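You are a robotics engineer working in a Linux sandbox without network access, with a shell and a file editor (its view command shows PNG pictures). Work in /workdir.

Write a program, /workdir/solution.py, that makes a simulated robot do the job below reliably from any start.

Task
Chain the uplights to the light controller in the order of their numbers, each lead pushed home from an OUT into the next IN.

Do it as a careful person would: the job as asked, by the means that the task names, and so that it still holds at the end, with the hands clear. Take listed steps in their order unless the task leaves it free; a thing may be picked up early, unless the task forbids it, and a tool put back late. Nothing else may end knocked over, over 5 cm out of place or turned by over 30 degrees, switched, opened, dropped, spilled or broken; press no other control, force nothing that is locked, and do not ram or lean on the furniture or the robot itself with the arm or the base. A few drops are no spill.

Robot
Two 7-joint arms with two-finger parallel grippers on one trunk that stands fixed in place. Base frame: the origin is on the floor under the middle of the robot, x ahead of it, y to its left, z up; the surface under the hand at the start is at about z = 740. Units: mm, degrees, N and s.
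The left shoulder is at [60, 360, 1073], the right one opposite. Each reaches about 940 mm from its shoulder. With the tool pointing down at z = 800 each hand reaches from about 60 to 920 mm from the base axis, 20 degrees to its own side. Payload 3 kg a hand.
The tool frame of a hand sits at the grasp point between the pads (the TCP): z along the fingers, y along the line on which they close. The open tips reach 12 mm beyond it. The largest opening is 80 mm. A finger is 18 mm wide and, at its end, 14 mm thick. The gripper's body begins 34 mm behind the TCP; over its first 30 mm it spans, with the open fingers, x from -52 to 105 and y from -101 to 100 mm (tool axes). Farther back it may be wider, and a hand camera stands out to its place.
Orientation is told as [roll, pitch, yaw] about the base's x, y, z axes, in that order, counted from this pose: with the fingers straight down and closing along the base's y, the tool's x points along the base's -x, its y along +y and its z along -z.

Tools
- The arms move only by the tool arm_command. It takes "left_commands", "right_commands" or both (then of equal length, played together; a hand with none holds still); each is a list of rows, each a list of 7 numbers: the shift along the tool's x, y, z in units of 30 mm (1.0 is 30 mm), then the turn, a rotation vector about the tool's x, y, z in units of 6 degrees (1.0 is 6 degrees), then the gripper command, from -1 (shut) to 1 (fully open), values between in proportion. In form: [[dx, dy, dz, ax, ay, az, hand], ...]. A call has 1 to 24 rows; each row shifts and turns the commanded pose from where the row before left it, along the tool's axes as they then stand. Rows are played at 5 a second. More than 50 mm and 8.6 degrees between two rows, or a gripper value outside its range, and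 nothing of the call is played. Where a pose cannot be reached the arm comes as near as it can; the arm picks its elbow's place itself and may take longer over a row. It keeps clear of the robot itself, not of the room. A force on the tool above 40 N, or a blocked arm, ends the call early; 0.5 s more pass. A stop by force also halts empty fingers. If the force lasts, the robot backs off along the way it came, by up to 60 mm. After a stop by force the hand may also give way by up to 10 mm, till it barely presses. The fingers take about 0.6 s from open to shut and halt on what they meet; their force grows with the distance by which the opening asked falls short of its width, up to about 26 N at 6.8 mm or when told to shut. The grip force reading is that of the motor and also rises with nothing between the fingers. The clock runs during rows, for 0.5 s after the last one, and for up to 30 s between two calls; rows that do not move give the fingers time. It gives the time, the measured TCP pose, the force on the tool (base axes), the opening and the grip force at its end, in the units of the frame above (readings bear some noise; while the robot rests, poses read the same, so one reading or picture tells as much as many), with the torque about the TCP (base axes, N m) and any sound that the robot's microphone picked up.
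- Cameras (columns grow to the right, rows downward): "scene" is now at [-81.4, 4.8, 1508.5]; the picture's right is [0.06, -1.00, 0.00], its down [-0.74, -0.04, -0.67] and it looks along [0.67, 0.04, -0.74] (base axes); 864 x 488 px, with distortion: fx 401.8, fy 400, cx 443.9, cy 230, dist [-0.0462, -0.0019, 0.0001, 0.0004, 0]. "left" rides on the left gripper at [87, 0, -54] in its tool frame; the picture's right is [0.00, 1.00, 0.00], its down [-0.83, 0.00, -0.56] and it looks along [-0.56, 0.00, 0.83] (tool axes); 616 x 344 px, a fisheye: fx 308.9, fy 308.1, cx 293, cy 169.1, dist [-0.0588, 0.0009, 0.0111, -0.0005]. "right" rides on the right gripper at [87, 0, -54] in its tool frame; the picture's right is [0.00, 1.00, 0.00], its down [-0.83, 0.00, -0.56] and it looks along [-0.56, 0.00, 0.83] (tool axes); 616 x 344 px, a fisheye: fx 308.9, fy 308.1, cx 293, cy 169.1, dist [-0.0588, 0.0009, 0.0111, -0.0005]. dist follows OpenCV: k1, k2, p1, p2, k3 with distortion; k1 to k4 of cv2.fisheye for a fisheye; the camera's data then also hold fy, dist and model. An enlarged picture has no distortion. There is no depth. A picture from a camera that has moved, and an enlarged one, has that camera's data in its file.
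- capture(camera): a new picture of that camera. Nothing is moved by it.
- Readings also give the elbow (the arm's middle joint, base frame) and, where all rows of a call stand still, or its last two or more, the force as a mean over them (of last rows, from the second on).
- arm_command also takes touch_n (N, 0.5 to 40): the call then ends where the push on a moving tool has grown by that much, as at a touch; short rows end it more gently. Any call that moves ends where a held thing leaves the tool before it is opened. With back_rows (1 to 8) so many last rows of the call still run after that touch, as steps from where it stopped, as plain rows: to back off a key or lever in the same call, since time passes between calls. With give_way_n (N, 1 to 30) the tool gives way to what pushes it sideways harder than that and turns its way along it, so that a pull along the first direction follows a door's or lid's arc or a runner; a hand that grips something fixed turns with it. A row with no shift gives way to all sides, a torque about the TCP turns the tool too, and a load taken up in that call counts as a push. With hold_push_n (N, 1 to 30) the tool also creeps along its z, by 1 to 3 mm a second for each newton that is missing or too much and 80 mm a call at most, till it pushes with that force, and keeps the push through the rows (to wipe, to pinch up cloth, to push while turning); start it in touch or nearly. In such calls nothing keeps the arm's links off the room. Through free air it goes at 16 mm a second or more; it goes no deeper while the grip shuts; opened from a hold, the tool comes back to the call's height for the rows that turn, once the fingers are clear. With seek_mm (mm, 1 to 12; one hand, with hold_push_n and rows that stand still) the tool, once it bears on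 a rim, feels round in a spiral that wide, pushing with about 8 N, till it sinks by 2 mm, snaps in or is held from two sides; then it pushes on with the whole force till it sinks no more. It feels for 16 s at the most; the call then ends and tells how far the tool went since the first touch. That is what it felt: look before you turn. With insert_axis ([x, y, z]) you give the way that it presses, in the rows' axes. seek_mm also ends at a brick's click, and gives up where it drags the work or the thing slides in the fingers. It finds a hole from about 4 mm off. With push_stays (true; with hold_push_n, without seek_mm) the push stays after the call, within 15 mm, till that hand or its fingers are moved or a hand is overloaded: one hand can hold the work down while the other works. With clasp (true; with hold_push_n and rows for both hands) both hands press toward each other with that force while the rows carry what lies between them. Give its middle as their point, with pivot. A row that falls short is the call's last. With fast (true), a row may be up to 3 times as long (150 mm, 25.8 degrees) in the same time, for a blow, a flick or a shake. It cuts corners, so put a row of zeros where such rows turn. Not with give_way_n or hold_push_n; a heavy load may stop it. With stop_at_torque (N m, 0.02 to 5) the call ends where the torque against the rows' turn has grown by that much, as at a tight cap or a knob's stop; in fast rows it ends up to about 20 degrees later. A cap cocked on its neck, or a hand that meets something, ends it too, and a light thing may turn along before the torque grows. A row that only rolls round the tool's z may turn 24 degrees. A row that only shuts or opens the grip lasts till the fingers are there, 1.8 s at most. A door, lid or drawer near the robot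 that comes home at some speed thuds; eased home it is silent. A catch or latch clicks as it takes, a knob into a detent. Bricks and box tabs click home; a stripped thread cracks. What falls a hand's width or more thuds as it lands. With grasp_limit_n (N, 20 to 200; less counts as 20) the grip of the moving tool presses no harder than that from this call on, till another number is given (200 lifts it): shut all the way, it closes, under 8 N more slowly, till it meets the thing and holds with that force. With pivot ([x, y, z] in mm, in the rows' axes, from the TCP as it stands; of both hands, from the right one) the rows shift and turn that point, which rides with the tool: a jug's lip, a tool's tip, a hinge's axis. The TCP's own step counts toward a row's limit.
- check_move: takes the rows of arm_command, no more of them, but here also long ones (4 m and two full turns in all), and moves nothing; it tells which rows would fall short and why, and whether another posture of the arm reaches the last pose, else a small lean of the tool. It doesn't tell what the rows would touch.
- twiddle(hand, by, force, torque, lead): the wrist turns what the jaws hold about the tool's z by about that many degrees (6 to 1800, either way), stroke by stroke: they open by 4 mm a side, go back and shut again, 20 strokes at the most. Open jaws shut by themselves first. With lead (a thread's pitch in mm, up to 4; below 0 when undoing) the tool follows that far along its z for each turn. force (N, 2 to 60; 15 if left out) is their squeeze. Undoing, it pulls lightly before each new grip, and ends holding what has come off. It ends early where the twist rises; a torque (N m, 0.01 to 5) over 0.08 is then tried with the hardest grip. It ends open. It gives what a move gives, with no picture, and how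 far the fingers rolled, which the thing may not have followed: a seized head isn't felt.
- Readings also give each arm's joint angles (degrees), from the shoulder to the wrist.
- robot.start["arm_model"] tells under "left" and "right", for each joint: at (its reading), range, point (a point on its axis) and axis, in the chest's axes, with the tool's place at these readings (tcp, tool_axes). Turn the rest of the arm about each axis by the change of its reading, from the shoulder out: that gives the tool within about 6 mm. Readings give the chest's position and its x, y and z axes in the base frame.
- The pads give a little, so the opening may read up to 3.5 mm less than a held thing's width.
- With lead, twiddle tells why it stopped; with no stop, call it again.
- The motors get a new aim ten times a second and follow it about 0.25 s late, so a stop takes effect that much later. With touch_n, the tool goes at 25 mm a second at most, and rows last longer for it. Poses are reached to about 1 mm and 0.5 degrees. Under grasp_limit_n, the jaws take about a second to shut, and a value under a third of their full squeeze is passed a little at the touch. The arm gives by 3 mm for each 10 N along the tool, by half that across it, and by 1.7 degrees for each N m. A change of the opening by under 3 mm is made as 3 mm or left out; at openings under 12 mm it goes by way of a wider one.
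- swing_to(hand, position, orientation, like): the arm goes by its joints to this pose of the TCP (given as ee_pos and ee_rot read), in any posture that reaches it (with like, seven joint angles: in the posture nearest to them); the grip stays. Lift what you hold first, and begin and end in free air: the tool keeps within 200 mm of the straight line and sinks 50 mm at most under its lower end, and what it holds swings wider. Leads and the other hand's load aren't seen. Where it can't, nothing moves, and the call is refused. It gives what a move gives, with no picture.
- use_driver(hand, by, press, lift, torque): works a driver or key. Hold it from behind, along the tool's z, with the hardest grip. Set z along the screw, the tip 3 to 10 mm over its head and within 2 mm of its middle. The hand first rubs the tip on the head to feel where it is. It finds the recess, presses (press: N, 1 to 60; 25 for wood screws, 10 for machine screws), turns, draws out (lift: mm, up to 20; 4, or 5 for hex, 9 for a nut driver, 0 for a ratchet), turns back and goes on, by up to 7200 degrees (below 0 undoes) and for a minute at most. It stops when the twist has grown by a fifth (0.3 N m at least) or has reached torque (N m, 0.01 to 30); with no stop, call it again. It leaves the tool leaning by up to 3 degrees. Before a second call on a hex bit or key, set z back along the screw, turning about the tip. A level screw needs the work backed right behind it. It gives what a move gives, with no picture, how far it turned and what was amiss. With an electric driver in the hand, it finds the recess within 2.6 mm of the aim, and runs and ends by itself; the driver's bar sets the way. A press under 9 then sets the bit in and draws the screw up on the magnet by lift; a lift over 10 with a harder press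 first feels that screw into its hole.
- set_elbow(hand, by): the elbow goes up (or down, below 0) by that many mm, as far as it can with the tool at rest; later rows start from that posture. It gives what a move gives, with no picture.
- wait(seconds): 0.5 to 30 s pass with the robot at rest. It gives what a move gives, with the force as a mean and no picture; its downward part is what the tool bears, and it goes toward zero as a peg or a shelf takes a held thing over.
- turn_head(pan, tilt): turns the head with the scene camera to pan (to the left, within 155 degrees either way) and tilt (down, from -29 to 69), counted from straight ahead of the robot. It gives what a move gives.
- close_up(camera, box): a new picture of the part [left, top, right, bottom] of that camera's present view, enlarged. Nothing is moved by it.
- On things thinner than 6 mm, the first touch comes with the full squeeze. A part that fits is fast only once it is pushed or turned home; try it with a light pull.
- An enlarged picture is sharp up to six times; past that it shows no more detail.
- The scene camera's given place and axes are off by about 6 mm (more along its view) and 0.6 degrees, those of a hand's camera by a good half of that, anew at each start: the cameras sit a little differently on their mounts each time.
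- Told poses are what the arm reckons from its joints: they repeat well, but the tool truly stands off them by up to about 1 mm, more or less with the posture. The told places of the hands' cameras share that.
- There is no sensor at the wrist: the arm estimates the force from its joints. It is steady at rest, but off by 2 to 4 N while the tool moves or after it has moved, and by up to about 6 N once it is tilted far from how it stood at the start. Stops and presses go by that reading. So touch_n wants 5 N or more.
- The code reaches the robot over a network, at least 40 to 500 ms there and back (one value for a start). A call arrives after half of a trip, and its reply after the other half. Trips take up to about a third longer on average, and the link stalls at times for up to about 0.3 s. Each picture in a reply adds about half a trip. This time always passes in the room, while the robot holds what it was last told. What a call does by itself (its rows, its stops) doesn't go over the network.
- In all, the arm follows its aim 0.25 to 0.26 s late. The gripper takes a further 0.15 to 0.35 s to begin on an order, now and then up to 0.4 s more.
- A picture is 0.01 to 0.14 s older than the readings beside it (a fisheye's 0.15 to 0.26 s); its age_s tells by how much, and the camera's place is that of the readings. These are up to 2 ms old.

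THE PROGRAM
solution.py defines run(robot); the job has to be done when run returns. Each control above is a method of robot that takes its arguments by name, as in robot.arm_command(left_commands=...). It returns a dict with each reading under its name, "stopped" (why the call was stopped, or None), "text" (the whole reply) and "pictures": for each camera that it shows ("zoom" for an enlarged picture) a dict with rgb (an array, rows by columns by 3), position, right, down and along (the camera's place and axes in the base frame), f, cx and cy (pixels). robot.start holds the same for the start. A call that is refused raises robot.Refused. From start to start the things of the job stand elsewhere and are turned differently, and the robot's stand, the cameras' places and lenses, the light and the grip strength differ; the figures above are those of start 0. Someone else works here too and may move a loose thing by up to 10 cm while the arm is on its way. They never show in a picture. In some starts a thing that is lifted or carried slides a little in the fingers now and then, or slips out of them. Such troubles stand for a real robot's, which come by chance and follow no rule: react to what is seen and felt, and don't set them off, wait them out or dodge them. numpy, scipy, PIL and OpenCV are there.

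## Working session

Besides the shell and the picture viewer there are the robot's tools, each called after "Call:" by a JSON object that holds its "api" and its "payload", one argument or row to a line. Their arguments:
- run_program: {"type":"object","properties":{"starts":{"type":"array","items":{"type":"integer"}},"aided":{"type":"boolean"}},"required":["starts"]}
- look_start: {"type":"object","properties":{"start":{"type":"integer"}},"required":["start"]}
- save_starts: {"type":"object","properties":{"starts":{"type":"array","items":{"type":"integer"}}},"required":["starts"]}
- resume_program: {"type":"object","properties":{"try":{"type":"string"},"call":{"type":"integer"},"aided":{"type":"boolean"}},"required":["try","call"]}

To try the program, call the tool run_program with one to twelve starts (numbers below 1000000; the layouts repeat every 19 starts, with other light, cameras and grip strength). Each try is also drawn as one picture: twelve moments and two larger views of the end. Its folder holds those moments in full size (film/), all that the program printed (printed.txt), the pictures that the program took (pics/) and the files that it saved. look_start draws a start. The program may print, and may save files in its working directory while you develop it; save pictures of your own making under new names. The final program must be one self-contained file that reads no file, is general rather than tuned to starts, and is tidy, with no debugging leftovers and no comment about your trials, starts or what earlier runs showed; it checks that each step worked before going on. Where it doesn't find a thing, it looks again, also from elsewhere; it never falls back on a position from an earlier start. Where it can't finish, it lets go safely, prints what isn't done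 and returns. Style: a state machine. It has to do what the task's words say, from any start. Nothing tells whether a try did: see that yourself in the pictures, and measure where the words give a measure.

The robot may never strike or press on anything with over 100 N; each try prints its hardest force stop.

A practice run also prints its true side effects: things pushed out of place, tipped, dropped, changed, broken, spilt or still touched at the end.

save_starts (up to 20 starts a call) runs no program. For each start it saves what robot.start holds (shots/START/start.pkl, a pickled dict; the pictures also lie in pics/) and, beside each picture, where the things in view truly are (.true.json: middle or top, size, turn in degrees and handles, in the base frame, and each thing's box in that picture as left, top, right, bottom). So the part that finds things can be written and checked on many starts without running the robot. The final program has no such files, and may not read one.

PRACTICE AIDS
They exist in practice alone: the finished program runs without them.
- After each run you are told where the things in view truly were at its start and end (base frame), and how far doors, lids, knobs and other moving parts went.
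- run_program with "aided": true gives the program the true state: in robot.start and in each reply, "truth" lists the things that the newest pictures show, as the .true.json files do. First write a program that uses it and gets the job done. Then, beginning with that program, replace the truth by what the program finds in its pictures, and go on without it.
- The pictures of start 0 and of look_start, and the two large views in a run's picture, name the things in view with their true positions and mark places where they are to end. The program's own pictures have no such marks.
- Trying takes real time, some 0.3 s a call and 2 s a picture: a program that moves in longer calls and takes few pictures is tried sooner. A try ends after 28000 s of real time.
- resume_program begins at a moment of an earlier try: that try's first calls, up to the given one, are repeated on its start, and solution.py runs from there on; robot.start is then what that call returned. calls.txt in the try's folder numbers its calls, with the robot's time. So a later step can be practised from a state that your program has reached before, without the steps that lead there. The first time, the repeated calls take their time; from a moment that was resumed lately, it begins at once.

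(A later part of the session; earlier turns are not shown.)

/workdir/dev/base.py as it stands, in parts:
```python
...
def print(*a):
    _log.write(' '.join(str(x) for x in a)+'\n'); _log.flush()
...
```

```bash
cd /workdir && cat dev/base.py && for f in e9h e10 t2 t5 lay mont t4; do echo "#### $f"; cat dev/$f.py; done
```

```text
import numpy as np, cv2, pickle, time
from scipy.spatial.transform import Rotation as Rot
R0=np.diag([-1.,1.,-1.])
def rot_of(rpy): return Rot.from_euler('xyz',rpy,degrees=True).as_matrix()@R0
def rpy_of(R): return Rot.from_matrix(R@R0).as_euler('xyz',degrees=True)
class Bot:
    def __init__(s,robot):
        s.r=robot; s.last=robot.start; s.grip={h:min(1,s.last[h+'_opening']/40-1) for h in('left','right')}
    def pose(s,h): return np.array(s.last[h+'_ee_pos'],float),rot_of(s.last[h+'_ee_rot'])
    def rows(s,h,p,R,step=40,ang=7,n=None):
        p0,Ra=s.pose(h)
        rv=Rot.from_matrix(Ra.T@R).as_rotvec()
        d=np.array(p)-p0
        n=n or max(1,int(np.ceil(max(np.linalg.norm(d)/step,np.degrees(np.linalg.norm(rv))/ang))))
        out=[]
        for i in range(n):
            Ri=Ra@Rot.from_rotvec(rv*i/n).as_matrix()
            out.append([*(Ri.T@d/n/30),*(np.degrees(rv)/n/6),s.grip[h]])
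        return [[float(v) for v in r] for r in out]
    def cmd(s,h,rows,**kw):
        for i in range(0,len(rows),24):
            s.last=s.r.arm_command(**{h+'_commands':rows[i:i+24]},**kw)
            if s.last['stopped']: print('  STOP',s.last['stopped']); break
        return s.last
    def go(s,h,p,R=None,step=40,ang=7,**kw):
        if R is None: R=s.pose(h)[1]
        s.cmd(h,s.rows(h,p,R,step,ang),**kw)
        q,Q=s.pose(h)
        print('go',h,np.round(p,1),'err',np.round(q-p,1),'%.2f'%np.degrees(Rot.from_matrix(Q.T@R).magnitude()),'F',s.last[h+'_ft_force'],'t',s.last['clock'],'J',s.last[h+'_joint angles'])
        return s.last
    def hand(s,h,mm,**kw):
        s.grip[h]=mm/40-1
        s.cmd(h,[[0,0,0,0,0,0,s.grip[h]]],**kw)
        print('hand',h,mm,s.last[h+'_opening'],s.last[h+'_finger_force'])
def save(name,pic):
    cv2.imwrite(name+'.png',pic['rgb'][:,:,::-1]); pickle.dump(pic,open(name+'.pkl','wb'))
def proj(c,P):
    P=np.atleast_2d(P)-c['position']; v=np.stack([P@c['right'],P@c['down'],P@c['along']],1)
    x=v[:,:2]/v[:,2:]; r=np.linalg.norm(x,axis=1)+1e-12; m=c.get('model')
    if m=='fisheye':
        t=np.arctan2(np.linalg.norm(v[:,:2],axis=1),v[:,2]); k=c['dist']
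        x=v[:,:2]/np.linalg.norm(v[:,:2],axis=1)[:,None]*(t*(1+k[0]*t**2+k[1]*t**4+k[2]*t**6+k[3]*t**8))[:,None]
    elif m=='radial':
        k=c['dist']; x=x*(1+k[0]*r**2+k[1]*r**4)[:,None]
    return x*[c['f'],c.get('fy',c['f'])]+[c['cx'],c['cy']]
def zoom(b,cam,pic,P,w):
    u,v=proj(pic,P)[0]; H,W=pic['rgb'].shape[:2]; h=min(w,H)
    u=np.clip(u,w/2,W-w/2); v=np.clip(v,h/2,H-h/2)
    return b.r.close_up(camera=cam,box=[float(u-w/2),float(v-h/2),float(u+w/2),float(v+h/2)])['pictures']['zoom']
def tilt(yaw,th,flip=False):
    R=Rot.from_euler('z',yaw,degrees=True).as_matrix()@Rot.from_euler('y',-th,degrees=True).as_matrix()@R0
    return R@np.diag([-1.,-1.,1.]) if flip else R
def cap(b,cam): return b.r.capture(camera=cam)['pictures'][cam]
def unit(yaw): t=np.radians(yaw); return np.array([np.cos(t),np.sin(t),0.])
UP=np.array([0,0,1.])
def look_pose(eye,target,up=UP):
    """tool pose that puts the hand camera at eye, looking at target; the fingers lie on the side 'up'"""
    a=np.array(target,float)-eye; a/=np.linalg.norm(a)
    d=np.array(up,float)-a*(a@up); d/=np.linalg.norm(d); r=np.cross(d,a)
    C=np.array([[0,1,0],[-.8272,0,-.5618],[-.5618,0,.8272]])
    R=np.stack([r,d,a],1)@C
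    return np.array(eye)-R@np.array([87,0,-54.]),R
_log=open('log.txt','w')
def print(*a):
    _log.write(' '.join(str(x) for x in a)+'\n'); _log.flush()
def extra(r): return [l for l in r['text'].split('\n') if not l.startswith(('left_','right_','chest','head','clock','left joints','right joints'))]
def tr(r,name,near): 
    c=[a for a in r.get('truth',[]) if a['name']==name]
    if not c: return None
    a=min(c,key=lambda a:np.linalg.norm(np.array(a['centre'])-near)); return a['centre'],a['yaw'],a['tilt']
#### e9h
def setup(robot):
    global b,h,n,l,S,R
    b=Bot(robot); b.grip['right']=-1; b.grip['left']=-1; h='right'
    n=unit(-5.7); l=unit(84.3); S=np.array([718,-78,790])-62.5*unit(-6)-31*unit(84)
    R=tilt(-5.7,30)
def depth(r):
    t=tr(r,'blue plug',S); return (np.array(t[0])-S)@n+37.3
def st(tag,r):
    b.last=r
    p,Q=b.pose(h); F=np.array(r['right_ft_force']); t=tr(r,'blue plug',S)
    print(tag,'d %.1f (%.0f) lat %.1f z %.1f'%(56.7-(S-p)@n,depth(r),(p-S)@l,p[2]),'F %.1f %.1f %.1f'%(F@n,F@l,F[2]),t[1:],r['right_opening'],r.get('heard') or '',(r['stopped'] or '')[:60]); return r
def row(v,w=(0,0,0)):
    Q=b.pose(h)[1]; return [*map(float,Q.T@v/30),*map(float,Q.T@np.array(w)/6),b.grip[h]]
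def step(mm,k=1): return b.cmd(h,[row(n*mm/k)]*k+[row(0*n)]*2)
def enter(dy,dz,d=16):
    for _ in range(2): b.cmd(h,b.rows(h,S-64*n+dz*UP+dy*l,R,10))
    st('\nstart %s %s'%(dy,dz),b.last)
    st('pre',step(d-depth(b.last),8))
def leave():
    step(-15,5); st('out',step(-28,7))
def circle(r,k=8,turns=3,grow=False):
    pts=[0*n]+[r*((i/(k*turns-1)) if grow else 1)*(np.cos(2*np.pi*i/k)*l+np.sin(2*np.pi*i/k)*UP) for i in range(k*turns-1)]+[0*n]
    return list(np.diff(pts,axis=0))
#### e10
def run(robot):
    global n,l,S,R
    setup(robot); b.grip['left']=1
    n=unit(0); l=unit(90); S=np.array([662.5,245.1,790]); R=tilt(0,30)
    ax=lambda:[float(v) for v in b.pose(h)[1].T@n]
    st('pre',step(12,6))
    for f in(7,9,10,10,11,11,12,12,13,13):
        Q=b.pose(h)[1]
        r=robot.arm_command(right_commands=[row(0*n,n*a) for a in[6,6,-6,-6,-6,-6,6,6]*3],hold_push_n=f,insert_axis=ax(),pivot=[float(v) for v in Q.T@(-8.6*UP)])
        st('twist %d'%f,r); print('   ',tr(r,'light controller',S),r['right_ee_rot'],r['clock'])
        if r.get('heard'): break
#### t2
import sys,pickle,time,os; sys.path.insert(0,'dev')
exec(open('src/p1_vision.py').read())
from lay import layout
if not os.path.exists('dev/layouts.pkl'):
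  out={}
  for i in range(19):
    s=pickle.load(open(f'shots/{i}/start.pkl','rb')); v=View(s['pictures']['scene'])
    dev,pl,_,_=layout(i)
    D=[d for d in sorted(find_devices(v,'controller',count=1)+find_devices(v,'uplight'),key=lambda d:-d.middle[1]) if d.score>1.3]
    P=[p for c in HUES for p in find_plugs(v,c,(330,950),(-650,680),D)[:2]]
    offs=[np.array(a['centre'])-p.at(-7) for p in P for a in pl if np.hypot(*(np.array(a['centre'])-p.at(-7))[:2])<35 and a['name'].startswith(p.colour)]
    off=np.mean(offs,0)*[1,1,0]
    T=[('uplight' if a['name']=='uplight' else 'controller',np.array([*a['centre'][:2],740])-heading(a['yaw']+90)*a['size'][1]/2,a['yaw']+90) for a in dev]
    for d in D:
        if not any(length(t[1]-d.origin)<60 for t in T): T.append((d.kind,d.origin+off,d.yaw))
    T.sort(key=lambda t:-t[1][1])
    out[i]=(T,[(a['name'].split()[0],np.array(a['centre'])+7*heading(a['yaw']+90),a['yaw']+90) for a in pl])
  pickle.dump(out,open('dev/layouts.pkl','wb'))
LAY=pickle.load(open('dev/layouts.pkl','rb'))
def box(x,y,z,s=6):
    g=np.stack(np.meshgrid(*[np.linspace(a,b,max(2,int((b-a)/s)+1)) for a,b in(x,y,z)],indexing='ij'),-1).reshape(-1,3)
    return g[(np.isclose(g,[x[0],y[0],z[0]])|np.isclose(g,[x[1],y[1],z[1]])).any(1)]
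H=np.vstack([box((-24,24),(-101,101),(-125,-35)),box((-52,-28),(-21,21),(-84,-48)),box((80,105),(-13,13),(-80,-56)),box((-44,44),(-44,44),(-260,-108),12)])
R0=np.diag([-1.,1,-1])
def pose(front,axis,th,roll,D=29.5):
    R=turn(axis,roll)@turn(UP,yaw_of(axis))@turn([0,1,0],-th)@R0
    return front-D*axis+turn(axis,roll)@UP*9,R
if __name__=='__main__':
  for i,(T,P) in LAY.items():
    if len(T)<4: print(i,'incomplete'); continue
    D=[Device(*t) for t in T]; line=''
    for k,port in((0,'OUT'),(2,'IN'),(2,'OUT'),(1,'IN'),(1,'OUT'),(3,'IN')):
        res=[]
        for roll in sorted(range(-45,46,3),key=abs):
            p,R=pose(D[k].socket(port),D[k].inward,28,roll); W=H@R.T+p
            c=min([d.distance(W).min() for d in D if d is not D[k]]+[W[:,2].min()-740]); res.append((c,roll))
        ok=[r for r in res if r[0]>=7]; b=ok[0] if ok else max(res)
        line+=' %4d@%3d'%b if b[1] or b[0]<7 else '    .    '
    line+='  | pick:'
    for c,f,y in sorted(P,key=lambda p:(list(HUES).index(p[0])*2%3,-p[1][1])):
        p,R=pose(f,heading(y),28,0); W=H@R.T+p; line+=' %s%d'%(c[0],min(d.distance(W).min() for d in D))
    print('%2d'%i,line)
#### t5
import pickle,time
exec(open('src/p1_vision.py').read()); exec(open('src/p2_fit.py').read())
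L=lambda n:pickle.load(open(f'runs/{n}.pkl','rb'))
Z=np.zeros(6)
def draw(v,edges,agree=None):
    im=np.ascontiguousarray(v.picture['rgb'][:,:,::-1]).copy()
    for i,q in enumerate(v.project(edges[:,0])):
        if abs(q).max()<3000: cv2.circle(im,(int(round(q[0])),int(round(q[1]))),1,(0,255,0),-1)
    return im
if __name__=='__main__':
  V=[View(c,c['tool'][1],Z) for c in (L('008_start0/c%d'%i) for i in range(14))]
  t=time.time()
  u=find_devices(V[3],'uplight',(650,780),(20,150),1)[0]; c=find_devices(V[9],'controller',(670,800),(230,350),1)[0]
  print(u.origin,u.yaw,u.score,c.origin,c.yaw,c.score,time.time()-t)
  for i in range(0):
    d,a=locate_device(V[i],u if i<6 else c,8,True); print(i,d.origin.round(1),round(d.yaw,2),round(a,2))
  print(time.time()-t)
  for sel in ([1,2,3,4],):
    m,D,a=calibrate([(V[i],int(i>5)) for i in sel],[u,c]); print(sel,m.round(2),[(d.origin.round(1),round(d.yaw,2)) for d in D],round(a,2),time.time()-t)
  ims=[]
  for i in(11,12,13):
    V[i].remount(m); p=find_plugs(V[i],'red',(500,650),(150,300),[],1.0)[0]
    q,a=fit_plug(V[i],p,(3,3,.1,.1,5),(3,1.5)); print(p.front.round(1),p.yaw,q.front.round(2),round(q.yaw,2),a)
    ims.append(draw(V[i],placed(barrel_edges(q,V[i].eye),q.front,q.frame)))
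  C=np.array([[0,1,0],[-.8272,0,-.5618],[-.5618,0,.8272]])
  for n,w,yaw in(('004_start0/a2z','004_start0/a2',23),('004_start0/a3z','004_start0/a3',-6),('013_start0/b0',0,0)):
    c=L(n); v=View(c,np.eye(3),Z); ax=heading(yaw); R=turn(UP,yaw)@turn([0,1,0],-30)@np.diag([-1.,1,-1]); tcp=v.eye-R@[87,0,-54]
    p=Plug('blue',tcp+26*ax-8.5*UP,ax)
    q,a=fit_plug(v,p,(2,2,2,2,.5),(3,1.5,.8),True); print(n,((q.front-tcp)@p.frame).round(2),np.degrees(np.arcsin(q.axis[2])).round(2),round(q.yaw-yaw,2),a)
    ims.append(draw(v,placed(barrel_edges(q,v.eye),q.front,q.frame)))
  cv2.imwrite('v/a.png',np.vstack([np.hstack([i[100:520,100:520] for i in ims[:3]]),np.hstack([i[100:520,100:520] for i in ims[3:]])]))
#### lay
import json,numpy as np,cv2,pickle
def layout(i):
    T={}
    for c in('scene','left','right'):
        for a in json.load(open(f'/workdir/shots/{i}/pics/000_{c}.true.json'))['things']:
            T[(a['name'],tuple(a['centre']))]=a
    T=list(T.values())
    dev=sorted([a for a in T if a['name'] in('uplight','light controller')],key=lambda a:-a['centre'][1])
    return dev,[a for a in T if 'plug' in a['name']],[a for a in T if 'lead' in a['name']],[a for a in T if 'chart' in a['name']]
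if __name__=='__main__':
  tiles=[]
  for i in range(19):
    dev,pl,ld,ch=layout(i)
    print(i,[(int(a['centre'][0]),int(a['centre'][1]),int(a['yaw']+90)) for a in dev],[(a['centre'],a['size'],a['yaw']) for a in ch])
    im=np.full((260,460,3),255,np.uint8); s=.4
    px=lambda p:(int(230-(p[1]-20)*s),int(260-(p[0]-380)*s))
    for a in dev:
        t=np.radians(a['yaw']); u=np.array([np.cos(t),np.sin(t)]); v=np.array([-u[1],u[0]])
        c=np.array(a['centre'][:2]); w,d=a['size'][0]/2,a['size'][1]/2
        cv2.polylines(im,[np.array([px(c+u*w*x+v*d*y) for x,y in((1,1),(1,-1),(-1,-1),(-1,1))])],True,(0,0,0))
    for a in pl:
        t=np.radians(a['yaw']+90); u=np.array([np.cos(t),np.sin(t)]); c=np.array(a['centre'][:2])
        cv2.line(im,px(c-37*u),px(c+37*u),{'r':(0,0,255),'b':(255,0,0),'y':(0,200,220)}[a['name'][0]],4)
    cv2.putText(im,str(i),(5,20),0,.7,(0,0,255),2); cv2.rectangle(im,(0,0),(459,259),(200,200,200))
    tiles.append(im)
  tiles.append(tiles[0]*0)
  cv2.imwrite('v/a.png',np.vstack([np.hstack(tiles[j:j+4]) for j in range(0,20,4)]))
#### mont
import sys,cv2,numpy as np,os
# mont.py dir cols size names...
d,cols,sz=sys.argv[1],int(sys.argv[2]),int(sys.argv[3]); ims=[]
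for n in sys.argv[4:]:
    a=cv2.imread(os.path.join(d,n if n.endswith('.png') else n+'.png'))
    s=sz/a.shape[1]; a=cv2.resize(a,None,fx=s,fy=s,interpolation=cv2.INTER_AREA if s<1 else cv2.INTER_CUBIC)[:,:sz]
    cv2.putText(a,os.path.basename(n),(4,16),0,.5,(0,255,0),1); ims.append(a)
rows=[]
for i in range(0,len(ims),cols):
    r=ims[i:i+cols]; h=max(a.shape[0] for a in r); o=np.zeros((h,cols*sz,3),np.uint8)
    for j,a in enumerate(r): o[:a.shape[0],j*sz:j*sz+a.shape[1]]=a
    rows.append(o)
cv2.imwrite('/workdir/v/a.png',np.vstack(rows))
#### t4
__name__='x'
exec(open('dev/t2.py').read())
SH={'L':np.array([60,360,1073.]),'R':np.array([60,-360,1073.])}
def reach(h,p,z):
    A=p-207*z-SH[h]; a=A@z; return 717-np.hypot(a,np.linalg.norm(A-a*z)-88)
for i,(T,P) in LAY.items():
    if len(T)<4: continue
    D=[Device(*t) for t in T]; line=''
    for k,port in((0,'OUT'),(1,'IN'),(1,'OUT'),(2,'IN'),(2,'OUT'),(3,'IN')):
        d=D[k]; dep,wid,hei=SIZE[d.kind]; ins={}; hold={}
        for h in 'LR':
            ins[h]=[max(reach(h,*(lambda p,R:(p,R[:,2]))(*pose(d.socket(port),d.inward,th,r))) for r in rs) for th,rs in((28,[0]),(35,[-30,0,30]))]
            best=-999
            for x in(15,dep-15):
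              for y in(-wid/2+15,wid/2-15):
                c=d.world([x,y,hei]); u=unit((c-SH[h])*[1,1,0])
                for ph in(0,15,30,45,55):
                    z=-UP*np.cos(np.radians(ph))+u*np.sin(np.radians(ph)); best=max(best,reach(h,c-12*z,z))
            hold[h]=best
        a=[min(ins['L'][j],hold['R']) for j in (0,1)]; b=[min(ins['R'][j],hold['L']) for j in(0,1)]
        line+=' | L%4d R%4d'%(a[0],b[0])+('(%4d)'%max(a[1],b[1]) if max(a[0],b[0])<10 else '      ')
    print('%2d'%i,line,' C',D[0].origin[:2].round(),'3',D[3].origin[:2].round())
```

View /workdir/start0/pics/000_scene.png

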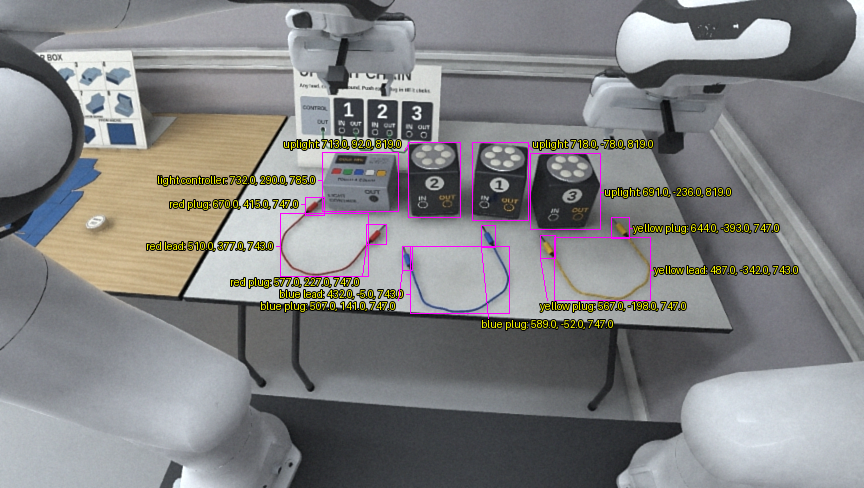

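```bash
cd /workdir && ls runs/008_start0 runs/016_start0 runs/004_start0 shots/0 shots/0/pics; cat runs/016_start0/calls.txt | tail -8 | cut -c1-250; python3 - <<'E'
import pickle
s=pickle.load(open('shots/0/start.pkl','rb'))
print(s.keys()); print(s['arm_model']['left'])
E
for i in $(seq 0 18); do python3 - <<E
import cv2
a=cv2.imread('shots/$i/pics/000_scene.png')[90:370,170:760]
cv2.putText(a,'$i',(5,25),0,.9,(0,255,0),2)
cv2.imwrite('v/s$i.png',a)
E
done; python3 dev/mont.py v 3 560 s0 s1 s2 s3 s4 s5 s6 s7 s8 s9 s10 s11
```

```text
runs/004_start0:
a0.pkl
a0.png
a0z.pkl
a0z.png
a1.pkl
a1.png
a2.pkl
a2.png
a2z.pkl
a2z.png
a3.pkl
a3.png
a3z.pkl
a3z.png
a4.pkl
a4.png
a4z.pkl
a4z.png
a5.pkl
a5.png
a5z.pkl
a5z.png
calls.txt
film
film.png
pics
printed.txt
solution.py

runs/008_start0:
c0.pkl
c0.png
c1.pkl
c1.png
c10.pkl
c10.png
c11.pkl
c11.png
c12.pkl
c12.png
c13.pkl
c13.png
c2.pkl
c2.png
c3.pkl
c3.png
c4.pkl
c4.png
c5.pkl
c5.png
c6.pkl
c6.png
c7.pkl
c7.png
c8.pkl
c8.png
c9.pkl
c9.png
calls.txt
f0.pkl
f0.png
f1.pkl
f1.png
f10.pkl
f10.png
f11.pkl
f11.png
f12.pkl
f12.png
f13.pkl
f13.png
f2.pkl
f2.png
f3.pkl
f3.png
f4.pkl
f4.png
f5.pkl
f5.png
f6.pkl
f6.png
f7.pkl
f7.png
f8.pkl
f8.png
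f9.pkl
f9.png
film
film.png
log.txt
pics
printed.txt
s0.pkl
s0.png
s1.pkl
s1.png
s2.pkl
s2.png
solution.py

runs/016_start0:
calls.txt
film
film.png
log.txt
printed.txt
solution.py

shots/0:
pics
start.pkl

shots/0/pics:
000_left.json
000_left.png
000_left.true.json
000_right.json
000_right.png
000_right.true.json
000_scene.json
000_scene.png
000_scene.true.json
23 27.5 s arm_command
24 29.5 s arm_command
25 30.6 s arm_command
26 31.4 s arm_command
27 33.6 s arm_command
28 39.0 s arm_command
29 44.4 s arm_command
30 48.0 s arm_command
dict_keys(['stopped', 'text', 'clock', 'left_ee_pos', 'left_ee_rot', 'left_ft_force', 'left_ft_torque', 'left_opening', 'left_finger_force', 'left_joint angles', 'left_elbow', 'right_ee_pos', 'right_ee_rot', 'right_ft_force', 'right_ft_torque', 'right_opening', 'right_finger_force', 'right_joint angles', 'right_elbow', 'chest position', 'chest axes', 'head pan, tilt', 'pictures', 'arm_model'])
{'at': [10.38, -7.83, 6.84, 114.52, 0.98, 73.26, 16.92], 'range': [[-164.0, 164.0], [-99.0, 99.0], [-164.0, 164.0], [6.0, 174.0], [-164.0, 164.0], [-33.0, 179.0], [-209.0, 119.0]], 'point': [[60.0, 360.0, 0.0], [60.0, 360.0, 0.0], [17.6, 367.8, 313.1], [95.7, 343.5, 324.2], [469.9, 228.5, 292.6], [469.9, 228.5, 292.6], [554.1, 202.9, 185.6]], 'axis': [[0.0, 0.0, -1.0], [0.1802, 0.9836, 0.0], [0.1341, -0.0246, -0.9907], [0.2949, 0.9554, 0.0162], [-0.9164, 0.278, 0.288], [0.2903, 0.9569, -0.0002], [0.0, 0.0002, 1.0]], 'slides': [False, False, False, False, False, False, False], 'tcp': [554.1, 202.9, 85.6], 'tool_axes': [[-1.0, -0.0008, 0.0], [-0.0008, 1.0, -0.0002], [0.0, -0.0002, -1.0]]}
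```

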